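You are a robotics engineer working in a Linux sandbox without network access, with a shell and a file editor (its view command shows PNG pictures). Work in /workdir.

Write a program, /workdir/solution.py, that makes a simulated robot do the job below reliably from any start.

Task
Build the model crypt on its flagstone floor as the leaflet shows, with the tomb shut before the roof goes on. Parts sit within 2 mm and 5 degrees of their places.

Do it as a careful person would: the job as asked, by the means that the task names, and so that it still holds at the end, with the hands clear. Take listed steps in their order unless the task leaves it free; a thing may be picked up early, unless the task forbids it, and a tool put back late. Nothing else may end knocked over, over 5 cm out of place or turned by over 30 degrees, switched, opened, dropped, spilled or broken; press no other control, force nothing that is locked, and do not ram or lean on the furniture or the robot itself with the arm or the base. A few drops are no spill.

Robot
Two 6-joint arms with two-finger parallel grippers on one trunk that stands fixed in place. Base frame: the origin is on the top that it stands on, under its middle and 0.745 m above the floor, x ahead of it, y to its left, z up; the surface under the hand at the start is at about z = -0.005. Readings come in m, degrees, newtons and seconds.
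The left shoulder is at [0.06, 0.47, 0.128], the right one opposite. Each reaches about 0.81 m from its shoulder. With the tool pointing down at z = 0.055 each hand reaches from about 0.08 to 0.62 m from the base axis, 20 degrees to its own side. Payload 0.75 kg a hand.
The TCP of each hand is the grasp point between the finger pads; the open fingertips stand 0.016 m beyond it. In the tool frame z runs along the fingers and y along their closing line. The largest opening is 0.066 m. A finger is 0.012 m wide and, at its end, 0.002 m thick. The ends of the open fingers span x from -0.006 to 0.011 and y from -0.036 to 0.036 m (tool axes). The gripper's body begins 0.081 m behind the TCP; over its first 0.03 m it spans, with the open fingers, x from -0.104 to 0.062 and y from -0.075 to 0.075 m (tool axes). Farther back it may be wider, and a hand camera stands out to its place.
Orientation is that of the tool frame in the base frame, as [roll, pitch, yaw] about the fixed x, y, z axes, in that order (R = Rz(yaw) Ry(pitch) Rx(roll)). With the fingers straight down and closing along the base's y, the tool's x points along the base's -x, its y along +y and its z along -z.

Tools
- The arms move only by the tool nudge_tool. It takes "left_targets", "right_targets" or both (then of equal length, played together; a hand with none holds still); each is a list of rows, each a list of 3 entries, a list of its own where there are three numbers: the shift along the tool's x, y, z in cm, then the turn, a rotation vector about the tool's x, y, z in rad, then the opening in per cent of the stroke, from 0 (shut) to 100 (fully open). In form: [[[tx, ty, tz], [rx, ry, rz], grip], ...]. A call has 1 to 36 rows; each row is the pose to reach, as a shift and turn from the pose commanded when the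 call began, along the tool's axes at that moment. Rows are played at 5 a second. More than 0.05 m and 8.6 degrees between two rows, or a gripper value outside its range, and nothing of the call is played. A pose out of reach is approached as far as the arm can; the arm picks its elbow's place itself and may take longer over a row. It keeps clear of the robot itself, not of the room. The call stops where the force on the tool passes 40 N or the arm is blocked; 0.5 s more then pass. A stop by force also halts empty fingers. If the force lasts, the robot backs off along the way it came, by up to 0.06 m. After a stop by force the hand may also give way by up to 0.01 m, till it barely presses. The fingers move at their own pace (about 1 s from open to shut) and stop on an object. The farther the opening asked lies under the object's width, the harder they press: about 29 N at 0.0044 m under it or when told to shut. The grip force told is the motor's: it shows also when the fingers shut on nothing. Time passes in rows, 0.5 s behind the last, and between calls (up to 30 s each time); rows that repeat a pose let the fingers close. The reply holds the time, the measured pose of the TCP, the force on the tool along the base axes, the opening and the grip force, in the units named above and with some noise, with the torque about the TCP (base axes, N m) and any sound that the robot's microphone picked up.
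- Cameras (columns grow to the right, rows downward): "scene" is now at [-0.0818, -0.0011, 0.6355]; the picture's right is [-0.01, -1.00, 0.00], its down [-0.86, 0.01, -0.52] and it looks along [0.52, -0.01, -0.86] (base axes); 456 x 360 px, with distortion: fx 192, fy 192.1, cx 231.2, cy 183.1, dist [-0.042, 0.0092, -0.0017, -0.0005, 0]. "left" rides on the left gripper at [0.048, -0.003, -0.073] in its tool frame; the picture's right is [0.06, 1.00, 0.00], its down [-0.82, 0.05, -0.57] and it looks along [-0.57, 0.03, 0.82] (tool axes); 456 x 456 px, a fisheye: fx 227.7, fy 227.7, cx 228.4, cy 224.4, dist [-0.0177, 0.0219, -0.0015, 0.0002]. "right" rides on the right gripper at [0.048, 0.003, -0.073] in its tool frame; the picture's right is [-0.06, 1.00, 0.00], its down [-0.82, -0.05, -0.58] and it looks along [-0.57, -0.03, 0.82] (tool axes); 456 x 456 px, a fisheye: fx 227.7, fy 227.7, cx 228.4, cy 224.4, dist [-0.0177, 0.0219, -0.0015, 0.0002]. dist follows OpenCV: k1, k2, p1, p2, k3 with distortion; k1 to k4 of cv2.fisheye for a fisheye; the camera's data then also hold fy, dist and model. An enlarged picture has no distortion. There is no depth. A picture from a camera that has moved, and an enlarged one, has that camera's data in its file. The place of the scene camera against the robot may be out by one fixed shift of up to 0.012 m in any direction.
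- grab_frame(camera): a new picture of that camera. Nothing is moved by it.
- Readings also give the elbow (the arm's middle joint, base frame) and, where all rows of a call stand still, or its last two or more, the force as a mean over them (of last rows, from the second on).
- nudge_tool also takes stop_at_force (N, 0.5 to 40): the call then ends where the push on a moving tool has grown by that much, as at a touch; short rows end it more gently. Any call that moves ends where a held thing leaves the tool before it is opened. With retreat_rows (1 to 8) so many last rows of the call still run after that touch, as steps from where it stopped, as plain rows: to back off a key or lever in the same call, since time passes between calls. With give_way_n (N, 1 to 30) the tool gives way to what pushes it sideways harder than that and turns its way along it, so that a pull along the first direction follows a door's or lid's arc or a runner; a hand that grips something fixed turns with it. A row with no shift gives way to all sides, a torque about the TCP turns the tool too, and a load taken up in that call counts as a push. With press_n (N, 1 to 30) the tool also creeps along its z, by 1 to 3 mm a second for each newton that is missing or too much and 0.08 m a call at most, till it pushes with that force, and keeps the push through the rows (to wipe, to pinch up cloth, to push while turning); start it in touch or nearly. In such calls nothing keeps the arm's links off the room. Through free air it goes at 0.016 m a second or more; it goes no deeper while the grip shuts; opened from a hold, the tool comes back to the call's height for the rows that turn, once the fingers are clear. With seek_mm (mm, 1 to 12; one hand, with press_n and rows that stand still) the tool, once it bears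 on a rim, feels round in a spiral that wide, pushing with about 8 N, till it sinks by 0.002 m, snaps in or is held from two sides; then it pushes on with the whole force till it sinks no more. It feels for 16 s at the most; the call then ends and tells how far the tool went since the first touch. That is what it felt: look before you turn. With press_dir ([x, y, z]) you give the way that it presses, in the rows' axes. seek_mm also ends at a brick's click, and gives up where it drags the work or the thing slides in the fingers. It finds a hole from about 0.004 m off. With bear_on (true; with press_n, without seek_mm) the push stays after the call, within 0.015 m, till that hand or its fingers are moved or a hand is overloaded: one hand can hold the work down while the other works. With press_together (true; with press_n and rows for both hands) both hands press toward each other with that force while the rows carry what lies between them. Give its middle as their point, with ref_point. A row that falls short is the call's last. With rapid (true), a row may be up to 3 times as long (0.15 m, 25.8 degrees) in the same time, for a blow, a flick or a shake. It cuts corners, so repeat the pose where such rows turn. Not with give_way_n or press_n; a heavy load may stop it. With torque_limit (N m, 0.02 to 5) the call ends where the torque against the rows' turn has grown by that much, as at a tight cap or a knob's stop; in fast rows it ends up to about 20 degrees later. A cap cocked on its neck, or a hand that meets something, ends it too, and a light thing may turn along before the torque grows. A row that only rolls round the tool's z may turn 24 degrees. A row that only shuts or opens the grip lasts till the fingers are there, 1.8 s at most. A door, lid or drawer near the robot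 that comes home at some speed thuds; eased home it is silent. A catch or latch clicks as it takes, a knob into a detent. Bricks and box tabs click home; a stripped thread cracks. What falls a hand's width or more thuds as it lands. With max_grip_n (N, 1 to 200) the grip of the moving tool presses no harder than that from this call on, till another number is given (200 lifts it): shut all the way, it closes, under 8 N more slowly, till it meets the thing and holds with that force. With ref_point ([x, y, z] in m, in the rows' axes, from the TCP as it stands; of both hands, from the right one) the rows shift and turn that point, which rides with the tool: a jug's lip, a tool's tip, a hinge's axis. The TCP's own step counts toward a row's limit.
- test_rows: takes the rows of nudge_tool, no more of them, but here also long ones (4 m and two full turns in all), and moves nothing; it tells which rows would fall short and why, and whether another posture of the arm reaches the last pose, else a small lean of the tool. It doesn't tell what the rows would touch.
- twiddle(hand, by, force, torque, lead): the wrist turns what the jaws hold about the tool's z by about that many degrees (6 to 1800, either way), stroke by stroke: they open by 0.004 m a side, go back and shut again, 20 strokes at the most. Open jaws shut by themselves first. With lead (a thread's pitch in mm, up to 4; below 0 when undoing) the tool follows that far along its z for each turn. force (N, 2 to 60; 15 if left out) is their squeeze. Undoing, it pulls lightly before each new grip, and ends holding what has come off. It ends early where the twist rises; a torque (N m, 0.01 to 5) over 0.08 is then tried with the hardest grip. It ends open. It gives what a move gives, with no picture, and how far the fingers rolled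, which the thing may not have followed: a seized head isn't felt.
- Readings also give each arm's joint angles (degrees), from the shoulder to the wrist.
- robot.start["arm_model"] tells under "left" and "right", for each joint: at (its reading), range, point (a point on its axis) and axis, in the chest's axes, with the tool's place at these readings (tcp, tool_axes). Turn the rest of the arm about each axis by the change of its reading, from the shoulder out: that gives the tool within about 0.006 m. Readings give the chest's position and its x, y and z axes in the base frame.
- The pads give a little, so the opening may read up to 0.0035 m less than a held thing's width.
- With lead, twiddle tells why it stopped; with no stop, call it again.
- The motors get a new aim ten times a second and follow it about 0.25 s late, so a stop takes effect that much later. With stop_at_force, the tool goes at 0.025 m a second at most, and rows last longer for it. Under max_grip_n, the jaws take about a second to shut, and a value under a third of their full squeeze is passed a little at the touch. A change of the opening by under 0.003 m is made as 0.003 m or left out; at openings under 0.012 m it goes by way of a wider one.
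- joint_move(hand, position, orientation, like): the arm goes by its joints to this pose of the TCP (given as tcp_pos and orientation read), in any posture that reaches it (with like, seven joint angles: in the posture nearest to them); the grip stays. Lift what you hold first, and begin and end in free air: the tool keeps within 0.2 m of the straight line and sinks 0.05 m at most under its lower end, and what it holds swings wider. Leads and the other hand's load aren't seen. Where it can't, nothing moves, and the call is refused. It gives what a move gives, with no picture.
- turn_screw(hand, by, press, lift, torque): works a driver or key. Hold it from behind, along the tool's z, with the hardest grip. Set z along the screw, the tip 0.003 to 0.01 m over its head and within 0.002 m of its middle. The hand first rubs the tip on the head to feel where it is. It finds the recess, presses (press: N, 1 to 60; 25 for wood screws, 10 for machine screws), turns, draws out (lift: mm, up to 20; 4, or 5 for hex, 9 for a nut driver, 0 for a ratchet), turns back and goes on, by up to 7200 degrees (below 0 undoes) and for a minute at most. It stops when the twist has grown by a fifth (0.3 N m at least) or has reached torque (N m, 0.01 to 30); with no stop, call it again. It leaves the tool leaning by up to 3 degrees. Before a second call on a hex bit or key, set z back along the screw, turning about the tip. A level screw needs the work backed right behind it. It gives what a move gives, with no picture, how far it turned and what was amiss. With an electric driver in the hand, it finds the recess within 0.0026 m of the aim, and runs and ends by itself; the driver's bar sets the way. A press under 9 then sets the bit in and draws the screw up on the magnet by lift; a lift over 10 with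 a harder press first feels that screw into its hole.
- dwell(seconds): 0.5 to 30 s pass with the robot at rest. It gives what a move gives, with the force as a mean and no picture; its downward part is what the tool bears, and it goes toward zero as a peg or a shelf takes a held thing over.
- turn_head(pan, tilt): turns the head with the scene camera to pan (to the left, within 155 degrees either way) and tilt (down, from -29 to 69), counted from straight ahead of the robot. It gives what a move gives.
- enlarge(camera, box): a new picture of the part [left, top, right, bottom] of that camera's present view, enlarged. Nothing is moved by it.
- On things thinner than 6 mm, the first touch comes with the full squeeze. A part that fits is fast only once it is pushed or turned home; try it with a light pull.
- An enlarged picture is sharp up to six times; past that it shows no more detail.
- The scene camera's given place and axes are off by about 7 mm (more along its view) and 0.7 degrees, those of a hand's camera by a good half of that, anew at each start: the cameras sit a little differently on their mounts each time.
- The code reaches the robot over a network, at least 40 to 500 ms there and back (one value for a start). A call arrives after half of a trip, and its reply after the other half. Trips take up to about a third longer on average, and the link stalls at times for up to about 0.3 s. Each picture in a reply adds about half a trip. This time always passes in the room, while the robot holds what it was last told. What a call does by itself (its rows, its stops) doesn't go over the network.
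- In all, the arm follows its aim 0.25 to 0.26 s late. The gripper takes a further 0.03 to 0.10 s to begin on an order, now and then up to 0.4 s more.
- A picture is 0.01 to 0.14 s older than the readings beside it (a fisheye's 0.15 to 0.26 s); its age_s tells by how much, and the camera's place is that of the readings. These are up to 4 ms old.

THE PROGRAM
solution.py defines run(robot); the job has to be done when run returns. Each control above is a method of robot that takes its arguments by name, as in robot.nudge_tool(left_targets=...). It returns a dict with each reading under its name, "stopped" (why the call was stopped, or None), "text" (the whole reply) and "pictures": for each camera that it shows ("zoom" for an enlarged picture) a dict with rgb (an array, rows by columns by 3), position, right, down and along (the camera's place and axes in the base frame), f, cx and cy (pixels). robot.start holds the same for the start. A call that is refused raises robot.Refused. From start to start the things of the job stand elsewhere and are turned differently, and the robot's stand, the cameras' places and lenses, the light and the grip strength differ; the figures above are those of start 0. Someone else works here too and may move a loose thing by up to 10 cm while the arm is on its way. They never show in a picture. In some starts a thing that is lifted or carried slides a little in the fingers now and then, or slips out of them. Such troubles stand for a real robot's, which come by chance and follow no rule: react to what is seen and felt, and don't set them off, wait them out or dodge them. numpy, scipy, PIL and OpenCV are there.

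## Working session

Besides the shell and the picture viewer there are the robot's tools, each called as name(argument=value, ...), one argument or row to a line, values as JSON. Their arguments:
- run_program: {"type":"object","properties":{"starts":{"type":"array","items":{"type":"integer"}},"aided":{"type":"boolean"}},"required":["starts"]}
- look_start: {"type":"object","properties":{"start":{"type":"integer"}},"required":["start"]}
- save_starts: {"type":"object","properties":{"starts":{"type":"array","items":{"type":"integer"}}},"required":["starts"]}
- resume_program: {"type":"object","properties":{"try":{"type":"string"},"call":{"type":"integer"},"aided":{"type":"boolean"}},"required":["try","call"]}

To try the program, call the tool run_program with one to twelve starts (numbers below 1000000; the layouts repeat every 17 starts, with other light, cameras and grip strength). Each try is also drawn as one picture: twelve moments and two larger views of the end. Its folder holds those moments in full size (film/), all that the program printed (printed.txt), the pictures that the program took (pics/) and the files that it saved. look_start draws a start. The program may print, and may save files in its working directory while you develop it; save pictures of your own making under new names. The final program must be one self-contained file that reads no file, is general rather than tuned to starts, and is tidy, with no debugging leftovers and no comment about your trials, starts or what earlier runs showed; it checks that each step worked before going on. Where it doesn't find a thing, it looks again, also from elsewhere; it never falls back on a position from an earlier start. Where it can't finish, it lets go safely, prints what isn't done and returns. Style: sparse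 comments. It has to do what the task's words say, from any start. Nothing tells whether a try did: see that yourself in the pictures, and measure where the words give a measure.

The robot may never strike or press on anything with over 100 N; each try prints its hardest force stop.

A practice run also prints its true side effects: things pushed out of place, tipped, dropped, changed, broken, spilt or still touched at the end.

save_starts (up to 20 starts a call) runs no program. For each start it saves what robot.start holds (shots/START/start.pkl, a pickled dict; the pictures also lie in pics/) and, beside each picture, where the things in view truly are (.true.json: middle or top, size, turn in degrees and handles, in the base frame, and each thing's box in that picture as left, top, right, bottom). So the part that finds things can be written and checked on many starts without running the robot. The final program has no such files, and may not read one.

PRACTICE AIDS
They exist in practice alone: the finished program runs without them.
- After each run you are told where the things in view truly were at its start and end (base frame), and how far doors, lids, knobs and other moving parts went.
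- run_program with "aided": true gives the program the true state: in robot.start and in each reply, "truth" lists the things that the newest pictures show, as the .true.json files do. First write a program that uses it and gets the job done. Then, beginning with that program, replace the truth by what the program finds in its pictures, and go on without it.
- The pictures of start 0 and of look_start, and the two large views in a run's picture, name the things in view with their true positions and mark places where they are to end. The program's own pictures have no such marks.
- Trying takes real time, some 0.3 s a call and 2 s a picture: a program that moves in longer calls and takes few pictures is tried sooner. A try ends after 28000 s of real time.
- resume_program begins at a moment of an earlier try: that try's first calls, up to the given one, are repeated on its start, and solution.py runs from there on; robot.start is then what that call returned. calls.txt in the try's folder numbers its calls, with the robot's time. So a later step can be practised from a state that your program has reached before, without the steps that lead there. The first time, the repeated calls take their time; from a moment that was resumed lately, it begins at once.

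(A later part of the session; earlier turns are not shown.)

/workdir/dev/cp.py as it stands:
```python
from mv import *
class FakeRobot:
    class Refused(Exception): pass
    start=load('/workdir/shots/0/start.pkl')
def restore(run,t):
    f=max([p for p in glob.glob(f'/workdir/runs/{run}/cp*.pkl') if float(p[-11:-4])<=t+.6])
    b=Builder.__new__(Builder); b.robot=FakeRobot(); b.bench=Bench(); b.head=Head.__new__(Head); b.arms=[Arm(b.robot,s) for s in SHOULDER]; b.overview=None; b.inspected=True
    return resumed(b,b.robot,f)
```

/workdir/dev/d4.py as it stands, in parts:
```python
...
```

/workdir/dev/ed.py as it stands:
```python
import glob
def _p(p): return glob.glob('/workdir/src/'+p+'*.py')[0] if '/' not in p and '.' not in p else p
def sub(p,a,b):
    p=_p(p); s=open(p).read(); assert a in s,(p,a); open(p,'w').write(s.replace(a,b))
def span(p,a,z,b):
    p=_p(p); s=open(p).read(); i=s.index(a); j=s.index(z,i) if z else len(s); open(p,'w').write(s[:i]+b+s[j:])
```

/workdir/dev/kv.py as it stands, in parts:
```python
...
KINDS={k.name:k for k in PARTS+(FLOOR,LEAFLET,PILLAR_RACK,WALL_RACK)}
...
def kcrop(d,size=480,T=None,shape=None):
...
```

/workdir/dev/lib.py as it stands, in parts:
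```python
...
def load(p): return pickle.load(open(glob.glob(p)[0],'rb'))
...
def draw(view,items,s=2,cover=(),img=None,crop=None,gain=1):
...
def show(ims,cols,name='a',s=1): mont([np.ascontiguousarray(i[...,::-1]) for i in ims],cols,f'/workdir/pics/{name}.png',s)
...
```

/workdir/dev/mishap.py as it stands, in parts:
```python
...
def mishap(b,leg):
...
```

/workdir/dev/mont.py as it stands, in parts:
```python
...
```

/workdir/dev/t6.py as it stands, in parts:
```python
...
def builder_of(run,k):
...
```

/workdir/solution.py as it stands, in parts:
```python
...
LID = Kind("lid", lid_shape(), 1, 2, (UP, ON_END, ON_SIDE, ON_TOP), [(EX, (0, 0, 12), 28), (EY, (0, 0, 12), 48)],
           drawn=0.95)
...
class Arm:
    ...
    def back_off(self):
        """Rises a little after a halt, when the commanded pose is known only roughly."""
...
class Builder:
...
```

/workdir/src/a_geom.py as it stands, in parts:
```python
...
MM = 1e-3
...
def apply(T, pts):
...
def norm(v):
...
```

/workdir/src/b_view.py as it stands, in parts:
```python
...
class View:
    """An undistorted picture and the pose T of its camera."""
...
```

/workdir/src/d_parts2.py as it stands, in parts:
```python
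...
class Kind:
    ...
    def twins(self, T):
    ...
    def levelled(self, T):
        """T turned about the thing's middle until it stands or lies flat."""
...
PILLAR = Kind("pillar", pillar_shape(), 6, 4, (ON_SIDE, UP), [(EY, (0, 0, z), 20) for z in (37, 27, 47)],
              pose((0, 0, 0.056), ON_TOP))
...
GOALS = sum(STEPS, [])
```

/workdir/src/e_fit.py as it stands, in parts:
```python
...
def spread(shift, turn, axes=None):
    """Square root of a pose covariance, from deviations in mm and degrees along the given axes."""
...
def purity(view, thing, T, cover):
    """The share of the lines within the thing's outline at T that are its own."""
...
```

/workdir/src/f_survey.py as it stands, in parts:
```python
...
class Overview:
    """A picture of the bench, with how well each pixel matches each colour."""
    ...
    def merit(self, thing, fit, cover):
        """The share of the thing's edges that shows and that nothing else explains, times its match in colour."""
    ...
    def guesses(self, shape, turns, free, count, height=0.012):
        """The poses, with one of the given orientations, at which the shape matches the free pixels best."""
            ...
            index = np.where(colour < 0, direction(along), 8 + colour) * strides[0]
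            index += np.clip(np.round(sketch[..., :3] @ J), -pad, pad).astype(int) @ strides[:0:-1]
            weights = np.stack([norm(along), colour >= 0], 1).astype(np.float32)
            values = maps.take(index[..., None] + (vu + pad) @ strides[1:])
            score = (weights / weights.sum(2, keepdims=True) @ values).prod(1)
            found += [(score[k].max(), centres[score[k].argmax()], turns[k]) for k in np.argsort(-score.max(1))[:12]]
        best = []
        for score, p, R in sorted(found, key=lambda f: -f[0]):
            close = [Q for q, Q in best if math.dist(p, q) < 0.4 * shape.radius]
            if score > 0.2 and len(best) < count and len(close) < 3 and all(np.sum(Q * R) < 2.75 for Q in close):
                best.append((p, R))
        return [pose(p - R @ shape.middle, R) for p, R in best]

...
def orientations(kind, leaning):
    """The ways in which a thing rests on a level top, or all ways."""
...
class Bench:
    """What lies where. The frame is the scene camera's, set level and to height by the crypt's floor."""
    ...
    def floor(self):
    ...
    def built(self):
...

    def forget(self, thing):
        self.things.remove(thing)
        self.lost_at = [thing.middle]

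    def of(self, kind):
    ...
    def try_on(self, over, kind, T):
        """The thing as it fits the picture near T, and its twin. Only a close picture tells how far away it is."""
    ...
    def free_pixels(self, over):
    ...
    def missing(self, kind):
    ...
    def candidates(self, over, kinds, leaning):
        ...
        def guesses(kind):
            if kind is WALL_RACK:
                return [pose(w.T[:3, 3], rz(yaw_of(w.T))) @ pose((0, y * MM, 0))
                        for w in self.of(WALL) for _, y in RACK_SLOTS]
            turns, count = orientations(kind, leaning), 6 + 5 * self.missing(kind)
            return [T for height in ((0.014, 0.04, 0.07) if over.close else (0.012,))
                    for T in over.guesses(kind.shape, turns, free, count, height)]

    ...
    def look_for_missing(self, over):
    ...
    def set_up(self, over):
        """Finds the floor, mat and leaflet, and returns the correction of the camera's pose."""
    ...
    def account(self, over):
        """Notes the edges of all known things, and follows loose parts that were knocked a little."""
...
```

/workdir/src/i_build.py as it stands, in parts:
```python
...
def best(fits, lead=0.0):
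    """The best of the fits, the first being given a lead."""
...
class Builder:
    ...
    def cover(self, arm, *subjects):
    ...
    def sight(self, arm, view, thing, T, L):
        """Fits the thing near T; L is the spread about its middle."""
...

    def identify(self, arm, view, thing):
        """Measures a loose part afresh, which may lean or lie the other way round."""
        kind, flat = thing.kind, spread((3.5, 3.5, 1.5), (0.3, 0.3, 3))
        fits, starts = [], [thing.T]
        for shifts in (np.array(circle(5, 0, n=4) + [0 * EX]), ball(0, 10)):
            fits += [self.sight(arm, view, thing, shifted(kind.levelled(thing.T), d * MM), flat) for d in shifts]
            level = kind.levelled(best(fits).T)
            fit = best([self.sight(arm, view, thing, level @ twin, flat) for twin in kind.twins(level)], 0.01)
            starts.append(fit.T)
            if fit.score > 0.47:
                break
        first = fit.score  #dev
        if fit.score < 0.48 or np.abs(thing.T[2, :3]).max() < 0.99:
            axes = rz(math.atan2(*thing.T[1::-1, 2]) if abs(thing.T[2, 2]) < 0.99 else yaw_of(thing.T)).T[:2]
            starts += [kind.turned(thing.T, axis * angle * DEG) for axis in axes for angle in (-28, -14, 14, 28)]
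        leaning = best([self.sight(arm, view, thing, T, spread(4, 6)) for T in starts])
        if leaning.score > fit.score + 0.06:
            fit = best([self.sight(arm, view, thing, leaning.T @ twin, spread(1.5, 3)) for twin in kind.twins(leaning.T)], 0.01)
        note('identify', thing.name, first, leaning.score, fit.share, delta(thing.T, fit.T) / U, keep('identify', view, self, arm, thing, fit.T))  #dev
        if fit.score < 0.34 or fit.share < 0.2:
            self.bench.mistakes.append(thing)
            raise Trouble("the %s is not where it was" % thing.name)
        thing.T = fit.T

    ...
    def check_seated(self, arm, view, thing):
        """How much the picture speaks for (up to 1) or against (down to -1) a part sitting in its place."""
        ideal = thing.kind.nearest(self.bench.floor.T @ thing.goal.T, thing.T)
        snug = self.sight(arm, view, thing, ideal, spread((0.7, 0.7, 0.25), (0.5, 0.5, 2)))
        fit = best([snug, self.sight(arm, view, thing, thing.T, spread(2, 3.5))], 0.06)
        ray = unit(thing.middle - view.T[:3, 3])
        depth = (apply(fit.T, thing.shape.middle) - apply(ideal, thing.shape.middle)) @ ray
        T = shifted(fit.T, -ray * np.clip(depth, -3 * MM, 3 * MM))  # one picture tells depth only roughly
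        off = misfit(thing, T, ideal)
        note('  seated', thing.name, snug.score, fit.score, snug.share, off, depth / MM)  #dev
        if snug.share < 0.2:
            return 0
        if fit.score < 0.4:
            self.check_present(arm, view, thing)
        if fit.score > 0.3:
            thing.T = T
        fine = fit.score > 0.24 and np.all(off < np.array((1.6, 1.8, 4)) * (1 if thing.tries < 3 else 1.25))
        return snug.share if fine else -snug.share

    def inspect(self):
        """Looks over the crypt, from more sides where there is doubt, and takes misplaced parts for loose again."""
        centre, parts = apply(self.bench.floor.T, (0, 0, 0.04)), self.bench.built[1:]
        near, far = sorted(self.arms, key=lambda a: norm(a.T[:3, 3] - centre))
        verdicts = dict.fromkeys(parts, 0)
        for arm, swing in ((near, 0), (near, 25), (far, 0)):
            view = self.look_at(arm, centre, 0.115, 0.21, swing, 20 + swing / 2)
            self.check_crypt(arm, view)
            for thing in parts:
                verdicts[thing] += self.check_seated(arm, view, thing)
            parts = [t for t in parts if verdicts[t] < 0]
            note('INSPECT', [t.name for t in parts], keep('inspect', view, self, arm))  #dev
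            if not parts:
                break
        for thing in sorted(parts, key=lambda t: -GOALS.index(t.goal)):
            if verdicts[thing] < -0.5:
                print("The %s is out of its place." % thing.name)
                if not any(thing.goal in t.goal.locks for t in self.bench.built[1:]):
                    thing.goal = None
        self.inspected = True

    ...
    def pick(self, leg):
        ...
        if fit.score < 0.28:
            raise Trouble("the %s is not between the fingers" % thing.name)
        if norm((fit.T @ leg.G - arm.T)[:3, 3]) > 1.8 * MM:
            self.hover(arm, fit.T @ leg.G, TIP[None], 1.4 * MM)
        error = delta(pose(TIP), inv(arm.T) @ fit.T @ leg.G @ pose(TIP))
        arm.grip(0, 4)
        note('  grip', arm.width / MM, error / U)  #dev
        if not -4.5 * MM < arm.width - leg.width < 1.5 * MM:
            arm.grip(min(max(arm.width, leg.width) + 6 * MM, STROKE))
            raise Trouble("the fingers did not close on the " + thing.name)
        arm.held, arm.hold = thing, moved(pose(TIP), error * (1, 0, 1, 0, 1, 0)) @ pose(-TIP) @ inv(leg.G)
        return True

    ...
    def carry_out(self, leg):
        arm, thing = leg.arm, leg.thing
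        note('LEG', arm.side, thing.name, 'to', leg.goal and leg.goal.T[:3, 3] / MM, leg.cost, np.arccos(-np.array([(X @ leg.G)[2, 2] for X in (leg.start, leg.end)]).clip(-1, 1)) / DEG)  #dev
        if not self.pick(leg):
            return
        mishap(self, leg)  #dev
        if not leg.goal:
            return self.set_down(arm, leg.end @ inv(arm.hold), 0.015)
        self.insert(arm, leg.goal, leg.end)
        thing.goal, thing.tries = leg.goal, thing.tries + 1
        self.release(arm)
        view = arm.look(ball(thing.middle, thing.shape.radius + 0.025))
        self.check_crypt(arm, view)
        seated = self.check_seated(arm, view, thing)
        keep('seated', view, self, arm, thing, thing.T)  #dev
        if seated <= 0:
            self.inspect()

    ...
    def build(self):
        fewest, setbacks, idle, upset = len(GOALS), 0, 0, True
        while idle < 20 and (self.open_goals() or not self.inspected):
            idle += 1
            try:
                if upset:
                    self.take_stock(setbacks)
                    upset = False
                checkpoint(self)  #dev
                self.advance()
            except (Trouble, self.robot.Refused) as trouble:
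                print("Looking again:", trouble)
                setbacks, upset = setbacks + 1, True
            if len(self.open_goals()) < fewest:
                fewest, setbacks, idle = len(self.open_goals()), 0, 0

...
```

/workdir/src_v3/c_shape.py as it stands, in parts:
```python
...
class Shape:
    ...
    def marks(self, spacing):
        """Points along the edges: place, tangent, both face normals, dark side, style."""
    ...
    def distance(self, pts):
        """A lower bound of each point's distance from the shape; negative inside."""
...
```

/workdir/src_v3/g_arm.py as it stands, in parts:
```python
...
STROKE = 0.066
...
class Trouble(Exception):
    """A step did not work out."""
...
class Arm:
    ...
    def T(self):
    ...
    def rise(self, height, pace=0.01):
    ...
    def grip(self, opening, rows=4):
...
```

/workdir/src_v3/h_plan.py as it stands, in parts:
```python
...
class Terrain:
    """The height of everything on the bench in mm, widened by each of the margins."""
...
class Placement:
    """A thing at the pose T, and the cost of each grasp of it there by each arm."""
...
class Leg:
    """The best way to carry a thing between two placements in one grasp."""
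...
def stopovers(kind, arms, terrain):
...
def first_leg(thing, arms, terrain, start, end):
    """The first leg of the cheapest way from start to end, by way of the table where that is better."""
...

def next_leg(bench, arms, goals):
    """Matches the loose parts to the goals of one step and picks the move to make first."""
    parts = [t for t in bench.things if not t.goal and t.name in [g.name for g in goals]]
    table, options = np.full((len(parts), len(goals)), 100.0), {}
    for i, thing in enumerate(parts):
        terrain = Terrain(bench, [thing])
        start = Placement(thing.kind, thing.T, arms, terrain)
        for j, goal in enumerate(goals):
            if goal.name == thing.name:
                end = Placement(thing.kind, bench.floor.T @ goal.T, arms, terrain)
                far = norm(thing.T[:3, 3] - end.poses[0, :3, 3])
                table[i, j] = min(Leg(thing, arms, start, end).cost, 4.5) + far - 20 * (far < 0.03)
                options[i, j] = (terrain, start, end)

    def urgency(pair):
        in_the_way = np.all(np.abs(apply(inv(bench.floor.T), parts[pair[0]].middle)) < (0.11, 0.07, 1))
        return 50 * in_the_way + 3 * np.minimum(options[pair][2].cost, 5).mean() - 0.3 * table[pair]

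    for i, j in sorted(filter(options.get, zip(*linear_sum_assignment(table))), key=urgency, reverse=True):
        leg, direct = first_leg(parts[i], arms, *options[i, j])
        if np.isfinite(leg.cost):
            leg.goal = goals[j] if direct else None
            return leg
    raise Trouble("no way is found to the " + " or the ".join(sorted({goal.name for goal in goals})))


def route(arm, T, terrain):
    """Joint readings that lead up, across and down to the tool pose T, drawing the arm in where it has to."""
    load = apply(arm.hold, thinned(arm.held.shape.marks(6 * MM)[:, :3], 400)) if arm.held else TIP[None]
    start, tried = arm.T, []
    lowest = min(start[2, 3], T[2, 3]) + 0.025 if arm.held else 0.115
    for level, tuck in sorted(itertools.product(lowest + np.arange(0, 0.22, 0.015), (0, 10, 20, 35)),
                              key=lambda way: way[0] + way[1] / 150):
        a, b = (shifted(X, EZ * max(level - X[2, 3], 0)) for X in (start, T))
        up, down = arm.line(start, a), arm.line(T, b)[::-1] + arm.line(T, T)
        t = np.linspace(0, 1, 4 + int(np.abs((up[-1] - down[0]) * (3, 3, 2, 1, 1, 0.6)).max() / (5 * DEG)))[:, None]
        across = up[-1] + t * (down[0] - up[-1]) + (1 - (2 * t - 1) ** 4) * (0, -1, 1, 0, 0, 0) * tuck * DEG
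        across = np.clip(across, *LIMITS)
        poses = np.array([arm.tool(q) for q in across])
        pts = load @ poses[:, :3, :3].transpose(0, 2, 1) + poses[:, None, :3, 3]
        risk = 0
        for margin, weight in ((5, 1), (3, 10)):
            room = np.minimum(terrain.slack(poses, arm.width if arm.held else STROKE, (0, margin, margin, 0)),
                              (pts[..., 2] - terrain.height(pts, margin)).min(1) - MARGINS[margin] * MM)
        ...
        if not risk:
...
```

```bash
cd /workdir/dev && cat > e1.py <<'E'
from ed import *
sub('i_','''    def identify(self, arm, view, thing):''','''    def either_way(self, arm, view, thing, T, L, lead=0.01):
        """The better fit of the thing near T and of its twin; lines that aren't its own count against each."""
        fits = [self.sight(arm, view, thing, T @ twin, L) for twin in thing.kind.twins(T)]
        for fit in fits:
            fit.score *= purity(view, thing, fit.T, self.cover(arm, thing))
        return best(fits, lead)

    def identify(self, arm, view, thing):''')
sub('i_','''            level = kind.levelled(best(fits).T)
            fit = best([self.sight(arm, view, thing, level @ twin, flat) for twin in kind.twins(level)], 0.01)
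''','''            fit = self.either_way(arm, view, thing, kind.levelled(best(fits).T), flat)
''')
sub('i_','''            fit = best([self.sight(arm, view, thing, leaning.T @ twin, spread(1.5, 3)) for twin in kind.twins(leaning.T)], 0.01)
''','''            fit = best([fit, self.either_way(arm, view, thing, leaning.T, spread(1.5, 3))], 0.04)
''')
sub('i_','''        snug = self.sight(arm, view, thing, ideal, spread((0.7, 0.7, 0.25), (0.5, 0.5, 2)))
        fit = best([snug, self.sight(arm, view, thing, thing.T, spread(2, 3.5))], 0.06)
''','''        snug = self.either_way(arm, view, thing, ideal, spread((0.7, 0.7, 0.25), (0.5, 0.5, 2)), 0.12)
        fit = best([snug, self.either_way(arm, view, thing, thing.T, spread(2, 3.5), 0.12)], 0.06)
''')
E
python3 e1.py && cat > se.py <<'E'
from t6 import *
from multiprocessing import Pool
cv2.setNumThreads(1)
def one(run):
    R=[]
    for p in sorted(glob.glob(f'/workdir/runs/{run}/k*.pkl')):
        k=int(p[-7:-4]); tag=pickle.load(open(p,'rb'))['tag']
        if tag not in('seated','inspect'): continue
        b,A,v,s,d=builder_of(run,k); B=b.bench
        for t in B.built[1:]: t.goal=min([g for g in GOALS if g.name==t.name],key=lambda g:norm((B.floor.T@g.T-t.T)[:3,3]))
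        for t in ([s] if tag=='seated' else B.built[1:]):
            out=[]; lib.note=lambda *a:out.append(a); T0=t.T
            try: r=b.check_seated(A,v,t)
            except Trouble: r=-9; B.things.append(t)
            a=out[0]; t.T=T0
            R.append((t.kind.name,run,k,tag,r,a[2],a[3],purity(v,t,T0,b.cover(A,t)),a[5]))
    return R
if __name__=='__main__':
    R=sum(Pool(2).map(one,[p.split('/')[-2] for p in sorted(glob.glob('/workdir/runs/02[57]*/printed.txt'))],1),[])
    pickle.dump(R,open('se.pkl','wb'))
    for n in sorted({r[0] for r in R}):
        X=[r for r in R if r[0]==n and r[4]]; a=np.array([r[5:8] for r in X])
        print(n,len(X),*[np.percentile(a[:,i],[0,10,50]) for i in (1,2)])
        for r in X:
            if r[4]<0 or r[7]<.8: print('   ',r[1],r[2],r[3],np.array(r[4:8]),r[8])
E
timeout 550 python3 se.py
```

```text
battlement 36 [0.39 0.5  0.58] [0.85 1.   1.  ]
brazier 28 [0.51 0.54 0.62] [1. 1. 1.]
lid 25 [0.35 0.45 0.55] [0.76 0.96 1.  ]
    027_start123 141 inspect [-0.93  0.3   0.45  0.85] [4.61 3.29 9.51]
    027_start123 142 inspect [-0.83  0.27  0.49  0.95] [4.89 5.35 4.03]
    027_start123 143 inspect [-0.8   0.36  0.46  0.76] [4.13 2.29 4.99]
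pillar 179 [0.21 0.35 0.47] [0.83 1.   1.  ]
    025_start118 166 inspect [-0.39  0.21  0.21  1.  ] [0.35 0.01 0.23]
    027_start130 179 inspect [-0.39  0.24  0.24  1.  ] [0.23 0.1  0.35]
roof 18 [0.48 0.49 0.59] [0.96 0.96 1.  ]
tomb 17 [0.53 0.68 0.77] [0.99 1.   1.  ]
wall 161 [0.22 0.31 0.46] [1. 1. 1.]
    027_start130 177 inspect [-0.23  0.22  0.22  1.  ] [0.12 0.04 0.51]
well 38 [0.42 0.47 0.61] [0.78 0.95 1.  ]
    027_start119 16 seated [0.8  0.42 0.42 0.78] [0.19 0.33 0.06]
```

```bash
cd /workdir/dev && cat > se2.py <<'E'
from t6 import *
R=pickle.load(open('se.pkl','rb')); ims=[]
for r in R:
    if r[0] in('well','tomb','roof') and r[4]:
        b,A,v,s,d=builder_of(r[1],r[2]); t=b.bench.of(KINDS[r[0]])[0]
        fits=[b.sight(A,v,t,t.T@tw,spread((0.7, 0.7, 0.25), (0.5, 0.5, 2))) for tw in t.kind.twins(t.T)]
        x=np.array([(f.score,purity(v,t,f.T,b.cover(A,t))) for f in fits])
        if x[1].prod()>x[0].prod()-.08: print(r[:4],x.ravel(),fits[0].share)
b,A,v,s,d=builder_of('027_start119',16); show([v.rgb,kcrop(d)],2)
E
rm -f ../pics/a.png; timeout 550 python3 se2.py
```

```text
('roof', '025_start118', 166, 'inspect') [0.48 1.   0.41 0.98] 0.7182266009852217
('roof', '025_start118', 167, 'inspect') [0.48 1.   0.42 1.  ] 0.8434237995824635
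('well', '027_start119', 16, 'seated') [0.48 0.81 0.53 0.84] 0.8111587982832618
('well', '027_start119', 32, 'inspect') [0.46 1.   0.56 1.  ] 0.9052631578947369
('tomb', '027_start130', 43, 'inspect') [0.35 0.95 0.29 1.  ] 0.13740458015267176
```

```bash
cd /workdir/dev && cat > e2.py <<'E'
from ed import *
sub('i_','(0.5, 0.5, 2)), 0.12)','(0.5, 0.5, 2)), 0.04)')
sub('i_','spread(2, 3.5), 0.12)], 0.06)','spread(2, 3.5), 0.04)], 0.06)')
sub('i_','''                if not any(thing.goal in t.goal.locks for t in self.bench.built[1:]):
''','''                if not self.bench.locked(thing):
''')
sub('f_','''    def forget(self, thing):''','''    def locked(self, thing):
        return any(thing.goal in t.goal.locks for t in self.things if t.goal)

    def on_floor(self, thing):
        return np.all(np.abs(apply(inv(self.floor.T), thing.middle)) < (0.11, 0.07, 1))

    def forget(self, thing):''')
span('h_','def next_leg','def route','''def leg_aside(bench, arms, thing):
    terrain = Terrain(bench, [thing])
    start = Placement(thing.kind, thing.T, arms, terrain)
    return min((Leg(thing, arms, start, end) for end in stopovers(thing.kind, arms, terrain)), key=lambda x: x.cost)


def hindrances(bench, arms, stuck):
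    """The parts that might be taken away to let the fingers reach a part, the most promising first."""
    def freed_by(*others):
        return np.isfinite(Placement(stuck.kind, stuck.T, arms, Terrain(bench, [stuck, *others])).cost).any()

    def gap(thing):
        return thing.shape.distance(apply(inv(thing.T) @ stuck.T, stuck.shape.marks(4 * MM)[:, :3])).min()

    if freed_by():
        return []
    near = [t for t in bench.things if t.kind.holds and t is not stuck and not bench.locked(t) and gap(t) < 0.03]
    near.sort(key=lambda t: gap(t) + bool(t.goal))
    return list(filter(freed_by, near)) + [t for t in near if not t.goal]


def legs_toward(bench, arms, goals):
    """The moves that serve the goals of one step, in the order in which to try them."""
    loose = [t for t in bench.things if t.kind.holds and not t.goal]
    parts = [t for t in loose if t.name in [g.name for g in goals]]
    for thing in loose:
        if thing not in parts and bench.on_floor(thing):
            yield leg_aside(bench, arms, thing)

    table, options = np.full((len(parts), len(goals)), 100.0), {}
    for i, thing in enumerate(parts):
        terrain = Terrain(bench, [thing])
        start = Placement(thing.kind, thing.T, arms, terrain)
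        for j, goal in enumerate(goals):
            if goal.name == thing.name:
                end = Placement(thing.kind, bench.floor.T @ goal.T, arms, terrain)
                far = norm(thing.T[:3, 3] - end.poses[0, :3, 3])
                table[i, j] = min(Leg(thing, arms, start, end).cost, 4.5) + far - 20 * (far < 0.03)
                options[i, j] = (terrain, start, end)

    def urgency(pair):
        return 50 * bench.on_floor(parts[pair[0]]) + 3 * np.minimum(options[pair][2].cost, 5).mean() - 0.3 * table[pair]

    for i, j in sorted(filter(options.get, zip(*linear_sum_assignment(table))), key=urgency, reverse=True):
        leg, direct = first_leg(parts[i], arms, *options[i, j])
        leg.goal = goals[j] if direct else None
        yield leg

    for stuck in parts:
        for thing in hindrances(bench, arms, stuck):
            yield leg_aside(bench, arms, thing)
        bench.mistakes.append(stuck)


def next_leg(bench, arms, goals):
    for leg in legs_toward(bench, arms, goals):
        if np.isfinite(leg.cost):
            return leg
    raise Trouble("no way is found to the " + " or the ".join(sorted({goal.name for goal in goals})))


''')
sub('i_','''        mishap(self, leg)  #dev
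''','''        if self.bench.on_floor(thing):
            thing.goal, self.inspected = None, False
            arm.rise(0.06, 0.005)
        mishap(self, leg)  #dev
''')
sub('i_','''            arm.grip(min(max(arm.width, leg.width) + 6 * MM, STROKE))
''','''            self.bench.mistakes += [thing] * (arm.width < 4 * MM)
            arm.grip(min(max(arm.width, leg.width) + 6 * MM, STROKE))
''')
sub('i_','idle < 20','idle < 30')
sub('i_','''            except (Trouble, self.robot.Refused) as trouble:
''','''            except (Trouble, self.robot.Refused, ValueError, cv2.error) as trouble:
                if not isinstance(trouble, Trouble): import traceback; print(traceback.format_exc())  #dev
''')
E
python3 e2.py; cat d1.py; cat p1.py
```

```text
from lib import *
from multiprocessing import Pool
cv2.setNumThreads(1)
def one(d):
    t0=time.time(); b=Bench(); o=Overview(View(d['pic'])); b.set_up(o); t1=time.time()
    b.look_for_missing(o); t2=t3=time.time(); rest=[]; KINDS=(FLOOR,LEAFLET,PILLAR_RACK,WALL_RACK)+PARTS
    t=d['truth'][0]; C=b.things[0].T@inv(pose(t['centre'],rz(t['yaw']*DEG))@pose([0,.005,.008]))
    e=np.array([min((x.middle-apply(C,t['centre']) for x in b.things),key=norm)/MM for t in d['truth'][1:]])
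    print(d['name'],len(b.things),'t %.0f %.0f %.0f %.0f'%(t1-t0,t2-t1,t3-t2,time.time()-t3),' '.join('%s%.0f'%(k.name[:3],100*min([x.score for x in b.of(k)]+[9]) if len(b.of(k))==k.count else -1) for k in KINDS[1:]),'|',[(x.name[:4],round(float(x.score),2)) for x in rest],np.abs(e).max(0).round(1),''.join(w.name[0] if w.T[2,2]>0 else w.name[0].upper() for w in sorted(b.of(WALL),key=lambda w:w.T[0,3]+np.sign(w.T[1,3]))),[(delta(np.eye(4),inv(b.mat)@x.T)/U)[[0,1,5]].round() for x in b.of(LEAFLET)],flush=True)
    low=[]; allth=list(b.things); b.things.remove(b.of(LEAFLET)[0])
    for x in b.things:
        if x.score<(.42 if x.kind is WALL else .5):
            im=draw(o.view,[(x.shape,x.T)],2,crop=300); cv2.putText(im,'%s %.2f'%(d['name'],x.score),(3,20),0,.6,(255,255,0),2); low.append(im)
    return draw(o.view,[(x.shape,x.T) for x in b.things],1)[-1100:-200],(o.view.T,b.mat,b.mat_half,[(x.name,x.T) for x in allth]),low
D=[d for d in load('ov.pkl') if not sys.argv[1:] or d['name'] in sys.argv[1:]]
R=Pool(2).map(one,D,1)
if len(R)>10: pickle.dump({d['name']:r[1] for d,r in zip(D,R)},open('det.pkl','wb')); show(sum([r[2] for r in R],[])[:24],6)
else: show([r[0] for r in R],1)
from lib import *
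from multiprocessing import Pool
import lib
lib.note=lambda *a: print('   ',*a)
cv2.setNumThreads(1)
det=load('det.pkl')
class R: start=load('/workdir/shots/0/start.pkl')
def one(n):
    t0=time.time(); arms=[Arm(R,s) for s in SHOULDER]; b=Bench(); _,b.mat,b.mat_half,th=det[n]
    K={k.name:k for k in (FLOOR,LEAFLET,PILLAR_RACK,WALL_RACK)+PARTS}
    for name,T in th:
        t=Thing(K.get(name,WALL),T); t.name=name; b.things.append(t)
    out=[]; lv=[]
    for step in STEPS:
        for _ in range(20):
            goals=[g for g in step if g not in [t.goal for t in b.things]]
            if not goals: break
            try: leg=next_leg(b,arms,goals)
            except Trouble as e: out.append('FAIL '+goals[0].name); break
            a=leg.arm; A,B=leg.start@leg.G,leg.end@leg.G; ter=Terrain(b,[leg.thing])
            tiers=ter.tiers(np.array([A,B]),np.array([leg.width]*2))
            a.q=route(a,shifted(A,EZ*.05),ter)[-1]; a.q=a.joints(A); a.held,a.hold,a.width=leg.thing,inv(leg.G),leg.width
            p=route(a,shifted(B,EZ*.02),ter); a.q=p[-1]; a.held=None
            out.append('%s%s%s%.1f%s'%(a.side[0].upper(),leg.thing.name[:2],':' if leg.goal else '>>',leg.cost,'' if leg.cost<1.5 else '(%.0f/%.0f t%d%d)'%(math.acos(min(1,-A[2,2]))/DEG,math.acos(min(1,-B[2,2]))/DEG,*tiers)))
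            leg.thing.T,leg.thing.goal=leg.end,leg.goal
    print(n,int(n)%17,'%.0fs'%(time.time()-t0),len(out),' '.join(o for o in out if '(' in o or 'FAIL' in o or sys.argv[1:]),flush=True)
Pool(2).map(one,sys.argv[1:] or [n for n in det if int(n)>100 or n=='30'],1)
```

```bash
cd /workdir/dev && timeout 570 python3 d1.py | cut -c1-150; cat d2.py | head -30
```

```text
102 25 t 1 12 0 0 lea0 pil71 wal63 roo63 wal50 bat52 tom56 lid62 wel60 bra56 pil51 | [] [4.  2.8 1.3] dpwbwp [array([ 189., -176.,    0.])]
103 25 t 1 14 0 0 lea0 pil67 wal56 roo60 wal45 bat52 tom59 lid59 wel64 bra50 pil52 | [] [3.  2.7 0.9] dpwbwp [array([ 189., -178.,   -0.])]
105 25 t 1 14 0 0 lea0 pil74 wal66 roo63 wal45 bat48 tom60 lid62 wel66 bra57 pil55 | [] [3.1 3.9 1.4] dpwbwp [array([ 189., -180.,    0.])]
104 24 t 1 17 0 0 lea0 pil73 wal63 roo63 wal48 bat50 tom60 lid56 wel64 bra56 pil-1 | [] [19.6 18.9 25. ] dpwbwp [array([ 189., -174.,   -0.])]
106 25 t 1 13 0 0 lea0 pil79 wal52 roo65 wal48 bat54 tom57 lid61 wel61 bra60 pil56 | [] [2.7 1.7 1.4] dpwbwp [array([ 189., -196.,   -0.])]
107 25 t 1 14 0 0 lea0 pil68 wal59 roo61 wal45 bat56 tom57 lid62 wel61 bra41 pil51 | [] [3.4 2.8 1.2] dpwbwp [array([ 189., -170.,    0.])]
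108 25 t 1 12 0 0 lea0 pil74 wal67 roo63 wal44 bat56 tom60 lid60 wel60 bra51 pil50 | [] [3.3 1.8 1.3] dpwbwp [array([ 189., -174.,    0.])]
109 25 t 1 13 0 0 lea0 pil80 wal71 roo65 wal49 bat51 tom61 lid63 wel70 bra49 pil52 | [] [1.5 2.7 1.7] dpwbwp [array([ 189., -176.,    0.])]
110 25 t 1 13 0 0 lea0 pil69 wal64 roo61 wal45 bat50 tom61 lid61 wel59 bra55 pil53 | [] [3.6 2.8 1.5] dpwbwp [array([ 189., -166.,    0.])]
111 25 t 1 12 0 0 lea0 pil59 wal63 roo62 wal47 bat56 tom57 lid58 wel64 bra53 pil55 | [] [3.2 1.8 0.9] dpwbwp [array([ 189., -178.,   -0.])]
113 25 t 1 11 0 0 lea0 pil72 wal68 roo66 wal49 bat57 tom56 lid63 wel68 bra60 pil57 | [] [3.4 2.4 2.3] dpwbwp [array([ 189., -182.,   -0.])]
112 25 t 1 13 0 0 lea0 pil80 wal59 roo65 wal50 bat61 tom60 lid65 wel61 bra61 pil56 | [] [2.2 2.6 1.2] dpwbwp [array([ 189., -180.,    0.])]
114 25 t 1 12 0 0 lea0 pil69 wal63 roo60 wal45 bat51 tom55 lid57 wel65 bra57 pil55 | [] [1.5 1.  1. ] dpwbwp [array([ 197., -180.,    0.])]
115 22 t 1 16 0 0 lea0 pil55 wal63 roo64 wal48 bat-1 tom55 lid63 wel64 bra-1 pil53 | [] [6.6 2.2 6.9] dpwbwp [array([ 189., -176.,    0.])]
116 25 t 1 13 0 0 lea0 pil79 wal60 roo66 wal46 bat51 tom58 lid62 wel64 bra61 pil52 | [] [2.4 2.7 1.3] dpwbwp [array([ 189., -182.,    0.])]
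117 23 t 1 17 0 0 lea0 pil79 wal63 roo65 wal46 bat-1 tom59 lid62 wel71 bra-1 pil56 | [] [4.3 1.9 1.4] dpwbwp [array([ 189., -182.,    0.])]
118 25 t 1 12 0 0 lea0 pil66 wal60 roo61 wal43 bat54 tom57 lid60 wel61 bra52 pil51 | [] [3.4 3.7 2. ] dpwbwp [array([ 189., -180.,    0.])]
20 25 t 1 16 0 0 lea0 pil74 wal60 roo58 wal45 bat41 tom60 lid58 wel66 bra53 pil49 | [] [4.9 3.8 1.5] dpwbwp [array([ 189., -180.,    0.])]
21 25 t 1 13 0 0 lea0 pil78 wal58 roo64 wal50 bat54 tom58 lid60 wel62 bra56 pil57 | [] [2.8 1.8 1.3] dpwbwp [array([ 189., -190.,    0.])]
27 25 t 1 13 0 0 lea0 pil78 wal56 roo62 wal46 bat56 tom56 lid62 wel62 bra59 pil54 | [] [2.1 2.8 2.5] dpwbwp [array([ 189., -180.,    0.])]
30 25 t 1 14 0 0 lea0 pil55 wal61 roo62 wal47 bat48 tom57 lid58 wel63 bra44 pil52 | [] [6.5 2.3 7. ] dpwbwp [array([ 189., -176.,    0.])]
31 25 t 1 12 0 0 lea0 pil79 wal53 roo65 wal47 bat50 tom59 lid64 wel65 bra60 pil54 | [] [3.2 1.9 2.4] dpwbwp [array([ 189., -178.,    0.])]
from t6 import *
from multiprocessing import Pool
cv2.setNumThreads(1)
def setup(run,k,ks=None):
    b,A,v,s,d=builder_of(run,k)
    o=Overview(v,Overview(kload(run,ks)['v']),[(finger_shape(A.width),A.T)]) if ks else Overview(v)
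    return b,A,o
def one(a):
    run,k,ks,name=a; kind=KINDS[name]
    b,A,o=setup(run,k,ks); B=b.bench
    if not B.missing(kind): B.things.remove(B.of(kind)[-1])
    t0=time.time(); B.look_for_missing(o)
    c=B.of(kind)[-1:] if not B.missing(kind) else sorted(B.hints,key=lambda t:-t.score)[:1]
    print(a,'%.0fs'%(time.time()-t0),'missing' if B.missing(kind) else 'FOUND',[('%.2f'%t.score,(t.middle/MM).round()) for t in c],flush=True)
    return draw(o.view,[(t.shape,t.T) for t in c],1,crop=456 if c and not ks else None)
if __name__=='__main__':
    J=eval(sys.argv[1])
    show(Pool(2).map(one,J,1),4)
```

```bash
cd /workdir/dev && cat > q.py <<'E'
from lib import *
o,n=load('det_old.pkl'),load('det.pkl')
for D in (o,n): print([(T[:3,3]/MM).round() for x,T in D['104'][3] if x=='pillar'])
d=[d for d in load('ov.pkl') if d['name']=='104'][0]
b=Bench(); ov=Overview(View(d['pic'])); b.set_up(ov); b.look_for_missing(ov)
P=[T for x,T in o['104'][3] if x=='pillar' and min(norm(t.T[:3,3]-T[:3,3]) for t in b.of(PILLAR))>.01]
for T in P:
    for t,f in b.try_on(ov,PILLAR,T): print(f.score,ov.merit(t,f,b.cover()))
    G=ov.guesses(PILLAR.shape,orientations(PILLAR,False),b.free_pixels(ov),11); print([(apply(g,PILLAR.shape.middle)-apply(T,PILLAR.shape.middle)).round(3)/MM for g in G])
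show([draw(ov.view,[(PILLAR.shape,T)],2,crop=400) for T in P],2)
E
rm -f ../pics/a.png; python3 q.py; diff <(sed -n '/def try_on/,/def find_mat/p' ../src_v3/f_survey.py) <(sed -n '/def try_on/,/def find_mat/p' ../src/f_survey.py)
```

```text
[array([175., 241.,   6.]), array([211., 128.,  11.]), array([226.,  43.,  11.]), array([314.,  93.,  11.]), array([325., 138.,  14.]), array([251., 146.,  11.])]
[array([175., 241.,   6.]), array([211., 128.,  11.]), array([225.,  43.,  11.]), array([313.,  93.,  11.]), array([252., 146.,  11.])]
2c2
<         """The thing as it fits the picture near T, and its twin."""
---
>         """The thing as it fits the picture near T, and its twin. Only a close picture tells how far away it is."""
5a6,8
>         depth = np.r_[0.008 * over.close * unit(eye - apply(T, kind.shape.middle)), 0, 0, 0]
>         L = compact(np.c_[spread((size, size, 1), (tilt, tilt, 4)), depth])
>         T = T if over.close else self.grounded(kind.shape, T, eye)
7,9c10,12
<             fit = Fit(kind.shape, self.grounded(kind.shape, T @ twin, eye), spread((size, size, 1), (tilt, tilt, 4)),
<                       [(over.view, self.cover())])
<             T = self.grounded(kind.shape, fit.T, eye)
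---
>             fit = Fit(kind.shape, T @ twin, L, [(over.view, self.cover())])
>             resting = self.grounded(kind.shape, fit.T, eye)
>             T = fit.T if over.close else resting
14c17,18
<             found.append((thing, fit))
---
>             if not over.close or self.possible(thing, T[2, 3] - resting[2, 3]):
>                 found.append((thing, fit))Traceback (most recent call last):
  File "/workdir/dev/q.py", line 10, in <module>
    show([draw(ov.view,[(PILLAR.shape,T)],2,crop=400) for T in P],2)
    ~~~~^^^^^^^^^^^^^^^^^^^^^^^^^^^^^^^^^^^^^^^^^^^^^^^^^^^^^^^^^^^^
  File "/workdir/dev/lib.py", line 24, in show
    def show(ims,cols,name='a',s=1): mont([np.ascontiguousarray(i[...,::-1]) for i in ims],cols,f'/workdir/pics/{name}.png',s)
                                     ~~~~^^^^^^^^^^^^^^^^^^^^^^^^^^^^^^^^^^^^^^^^^^^^^^^^^^^^^^^^^^^^^^^^^^^^^^^^^^^^^^^^^^^^^
  File "/workdir/dev/mont.py", line 3, in mont
    h=max(i.shape[0] for i in ims); w=max(i.shape[1] for i in ims)
ValueError: max() iterable argument is empty
```

```bash
cd /workdir/dev && cat > q.py <<'E'
from lib import *
o=load('det_old.pkl')
D={d['name']:d for d in load('ov.pkl')}
T=[T for x,T in o['104'][3] if x=='pillar'][4]; print(T)
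for name in ('103','104'):
    b=Bench(); ov=Overview(View(D[name]['pic'])); b.set_up(ov); b.look_for_missing(ov)
print([round(t.score,2) for t in b.of(PILLAR)])
b.things=[t for t in b.things if norm(t.T[:3,3]-T[:3,3])>.01]; ov.known[:]=0; b.account(ov)
for t,f in b.try_on(ov,PILLAR,T): print(f.score,ov.merit(t,f,b.cover()))
for lean in (False,True):
    G=ov.guesses(PILLAR.shape,orientations(PILLAR,lean),b.free_pixels(ov),11)
    for g in G: print((apply(g,PILLAR.shape.middle)-apply(T,PILLAR.shape.middle)).round(3)/MM,g[:3,2]@T[:3,2],[(round(f.score,2),round(ov.merit(t,f,b.cover()),2)) for t,f in b.try_on(ov,PILLAR,g)])
show([draw(ov.view,[(PILLAR.shape,T)],2,crop=400)],2)
E
rm -f ../pics/a.png; python3 q.py
```

```text
[[-0.96  0.02  0.27  0.33]
 [-0.27 -0.01 -0.96  0.14]
 [-0.02 -1.    0.01  0.01]
 [ 0.    0.    0.    1.  ]]
[np.float64(0.63), np.float64(0.58), np.float64(0.53), np.float64(0.49), np.float64(0.44)]
0.5929791170901265 0.43302513248070873
0.5476638255282179 0.37765432023657547
[  48. -553.    1.] 0.27225784887690335 [(np.float64(0.24), np.float64(0.19)), (np.float64(0.24), np.float64(0.19))]
[  75. -551.    1.] 0.10104537526891338 [(np.float64(0.26), np.float64(0.23)), (np.float64(0.24), np.float64(0.21))]
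[  93. -554.    1.] 0.27225784887690335 [(np.float64(0.24), np.float64(0.2)), (np.float64(0.26), np.float64(0.21))]
[  41. -556.    1.] -0.10104537526891376 [(np.float64(0.24), np.float64(0.2)), (np.float64(0.25), np.float64(0.21))]
[  31. -557.    1.] 0.10104537526891338 [(np.float64(0.26), np.float64(0.22)), (np.float64(0.25), np.float64(0.21))]
[-123.  399.    1.] 0.10104537526891338 [(np.float64(0.21), np.float64(0.11)), (np.float64(0.2), np.float64(0.1))]
[-43. 355.   1.] 0.10104537526891338 [(np.float64(0.23), np.float64(0.16)), (np.float64(0.23), np.float64(0.16))]
[  10. -557.    1.] 0.10104537526891338 [(np.float64(0.27), np.float64(0.23)), (np.float64(0.25), np.float64(0.21))]
[-77. 404.   1.] 0.10104537526891338 []
[  86. -554.    1.] -0.10104537526891376 [(np.float64(0.24), np.float64(0.21)), (np.float64(0.27), np.float64(0.24))]
[-80. 349.   1.] 0.27225784887690335 [(np.float64(0.22), np.float64(0.16)), (np.float64(0.23), np.float64(0.16))]
[  88. -557.    1.] 0.016495508940385383 [(np.float64(0.27), np.float64(0.19)), (np.float64(0.26), np.float64(0.18))]
[ 104. -553.    1.] 0.206608965416562 [(np.float64(0.29), np.float64(0.25)), (np.float64(0.29), np.float64(0.25))]
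[ 109. -555.    1.] 0.017909732895667198 [(np.float64(0.28), np.float64(0.23)), (np.float64(0.32), np.float64(0.28))]
[  88. -557.    1.] -0.017909732895667677 [(np.float64(0.25), np.float64(0.19)), (np.float64(0.28), np.float64(0.21))]
[  88. -549.    1.] 0.3367137601048684 [(np.float64(0.23), np.float64(0.18)), (np.float64(0.24), np.float64(0.18))]
[ 19. 368.   1.] 0.4492315103648375 [(np.float64(0.27), np.float64(0.17)), (np.float64(0.28), np.float64(0.17))]
[  70. -549.    1.] -0.017909732895667677 [(np.float64(0.25), np.float64(0.2)), (np.float64(0.26), np.float64(0.21))]
[  73. -548.    1.] 0.016495508940385383 [(np.float64(0.27), np.float64(0.18)), (np.float64(0.31), np.float64(0.28))]
[ 19. 368.   1.] -0.44923151036483744 [(np.float64(0.26), np.float64(0.17)), (np.float64(0.29), np.float64(0.19))]
[ -34. -557.    1.] -0.49154455344362064 []
[ -28. -554.    1.] 0.27225784887690335 []
```

View /workdir/pics/a.png

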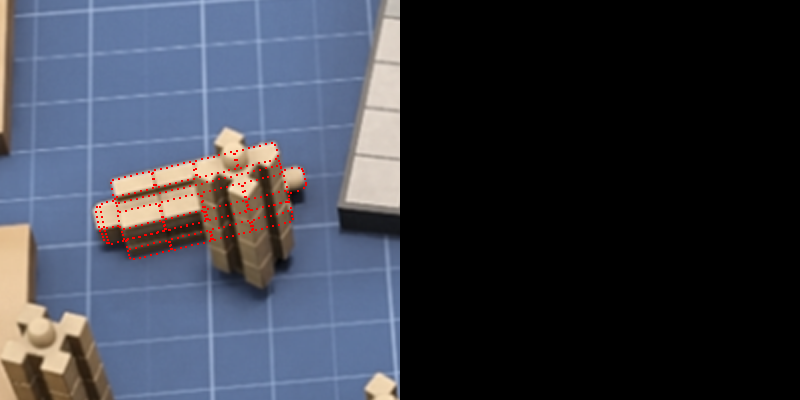

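```bash
cd /workdir/dev && python3 - <<'E'
from ed import *
sub('f_','6 + 5 * self.missing(kind)','20 + 4 * self.missing(kind)')
sub('f_','''            close = [Q for q, Q in best if math.dist(p, q) < 0.4 * shape.radius]
            if score > 0.2 and len(best) < count and len(close) < 3 and all(np.sum(Q * R) < 2.75 for Q in close):
''','''            close = [Q for q, Q in best if math.dist(p, q) < 0.4 * shape.radius]
            crowded = len(close) > 3 or sum(math.dist(p, q) < 2 * shape.radius for q, _ in best) > 9
            if score > 0.2 and len(best) < count and not crowded and all(np.sum(Q * R) < 2.75 for Q in close):
''')
E
cat > J.txt <<'E'
[('031_start123',1,(2,3,4),'lid',(421,74,35)),('031_start123',1,(5,6,7),'lid',(421,74,35)),('032_start119',1,(2,3,4),'lid',(425,8,31)),('032_start119',1,(5,6,7),'lid',(425,8,31)),('033_start128',1,(2,3,4),'lid',(446,262,38)),('033_start128',1,(5,6,7),'lid',(446,262,38))]
E
rm -f ../pics/a.png; timeout 550 python3 d4.py "$(cat J.txt)" && python3 kv.py 033_start128 1 3 2 3 4 -5 -6 -7
```

```text
123 (5, 6, 7) 27s .....xx....................... [('0.31', array([420.,  71.,  41.])), ('0.30', array([420.,  69.,  49.])), ('0.29', array([420.,  69.,  48.]))]
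123 (2, 3, 4) 27s .............................. [('0.20', array([431., -22.,  43.])), ('0.14', array([409.,  62.,  63.])), ('0.12', array([429.,  74.,  49.]))]
119 (5, 6, 7) 23s XX..x.....X.X......XXXX..x... [('0.56', array([425.,   8.,  30.])), ('0.36', array([425.,  10.,  34.])), ('0.22', array([425.,   8.,  36.]))]
119 (2, 3, 4) 23s XXXX......X.X...x...XXXxx..x.. [('0.56', array([425.,   8.,  31.])), ('0.37', array([425.,  10.,  35.])), ('0.21', array([426.,   7.,  33.]))]
128 (2, 3, 4) 24s .............xx............... [('0.22', array([486., 224.,  45.])), ('0.18', array([428., 286.,  44.])), ('0.18', array([485., 220.,  37.]))]
128 (5, 6, 7) 24s ................x............. [('0.27', array([440., 268.,  33.])), ('0.25', array([474., 236.,  41.])), ('0.21', array([486., 222.,  34.]))]
```

View /workdir/pics/a.png

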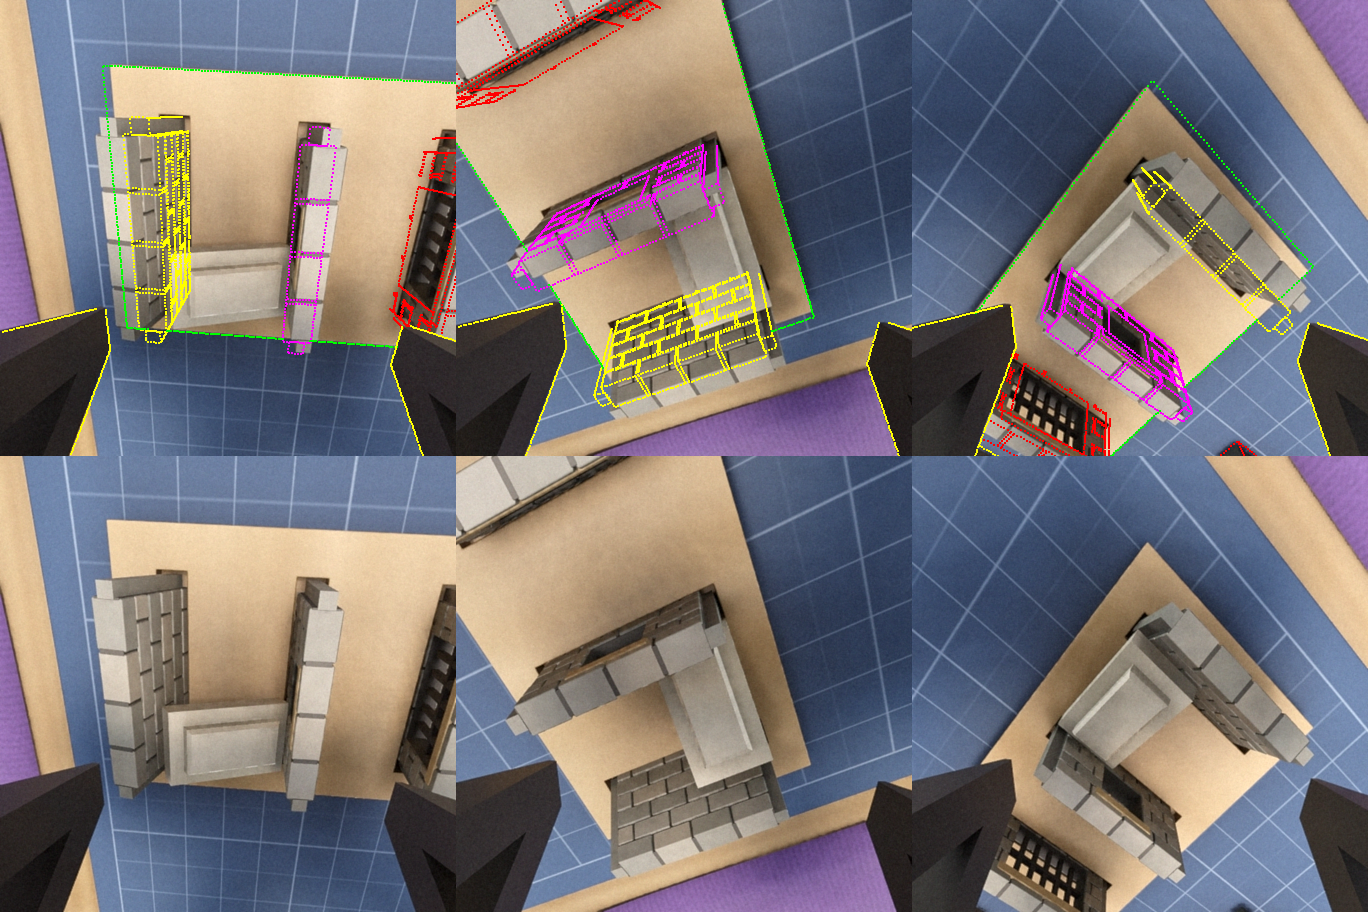

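```bash
cd /workdir/dev && python3 - <<'E'
from ed import *
sub('h_','''        bench.mistakes.append(stuck)

''','''        bench.mistakes.append(stuck)

    later = [t for t in bench.things if t.goal in GOALS[GOALS.index(goals[0]):] and not bench.locked(t)]
    for place, thing in itertools.product(bench.lost_at * (not parts), loose + later):
        if norm((thing.middle - place)[:2]) < (0.05 if thing.goal else 0.075):
            yield leg_aside(bench, arms, thing)

''')
sub('h_','''    """The moves that serve the goals of one step, in the order in which to try them."""
''','''    """The moves that serve the goals of one step, in the order in which to try them.

    These clear the floor, bring a part, free a part that is hemmed in, or uncover one that is lost.
    """
''')
sub('i_','while idle < 30 and','while idle < 30 and setbacks < 14 and')
E
cat > exp11.py <<'E'
_res=resumed
def resumed(b,robot):
    b=_res(b,robot)
    b.bench.lost_at=[]
    for a in b.arms: a.aim=None; a.back_off()
    b.bench.forget(b.bench.of(LID)[0]); b.bench.lost_at=[np.array(SPOT)]; b.inspected=False
    return b
_open=Builder.open_goals
Builder.open_goals=lambda s:[g for g in _open(s) if GOALS.index(g)<UPTO]
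E
grep -h MISHAP ../runs/027_start128/printed.txt ../runs/027_start119/printed.txt; cd ..; cp runs/027_start128/cp00212.9.pkl dev/resume.pkl; (cat src/*.py; echo "SPOT=(.44,.24,.1);UPTO=3"; cat dev/exp11.py) > solution.py
```

```text
155 MISHAP well [324.3 352.2 100.4]
228 MISHAP lid [403.4 216.0 98.3]
145 MISHAP well [115.6 267.2 75.2]
207 MISHAP lid [412.0 -17.7 94.5]
```

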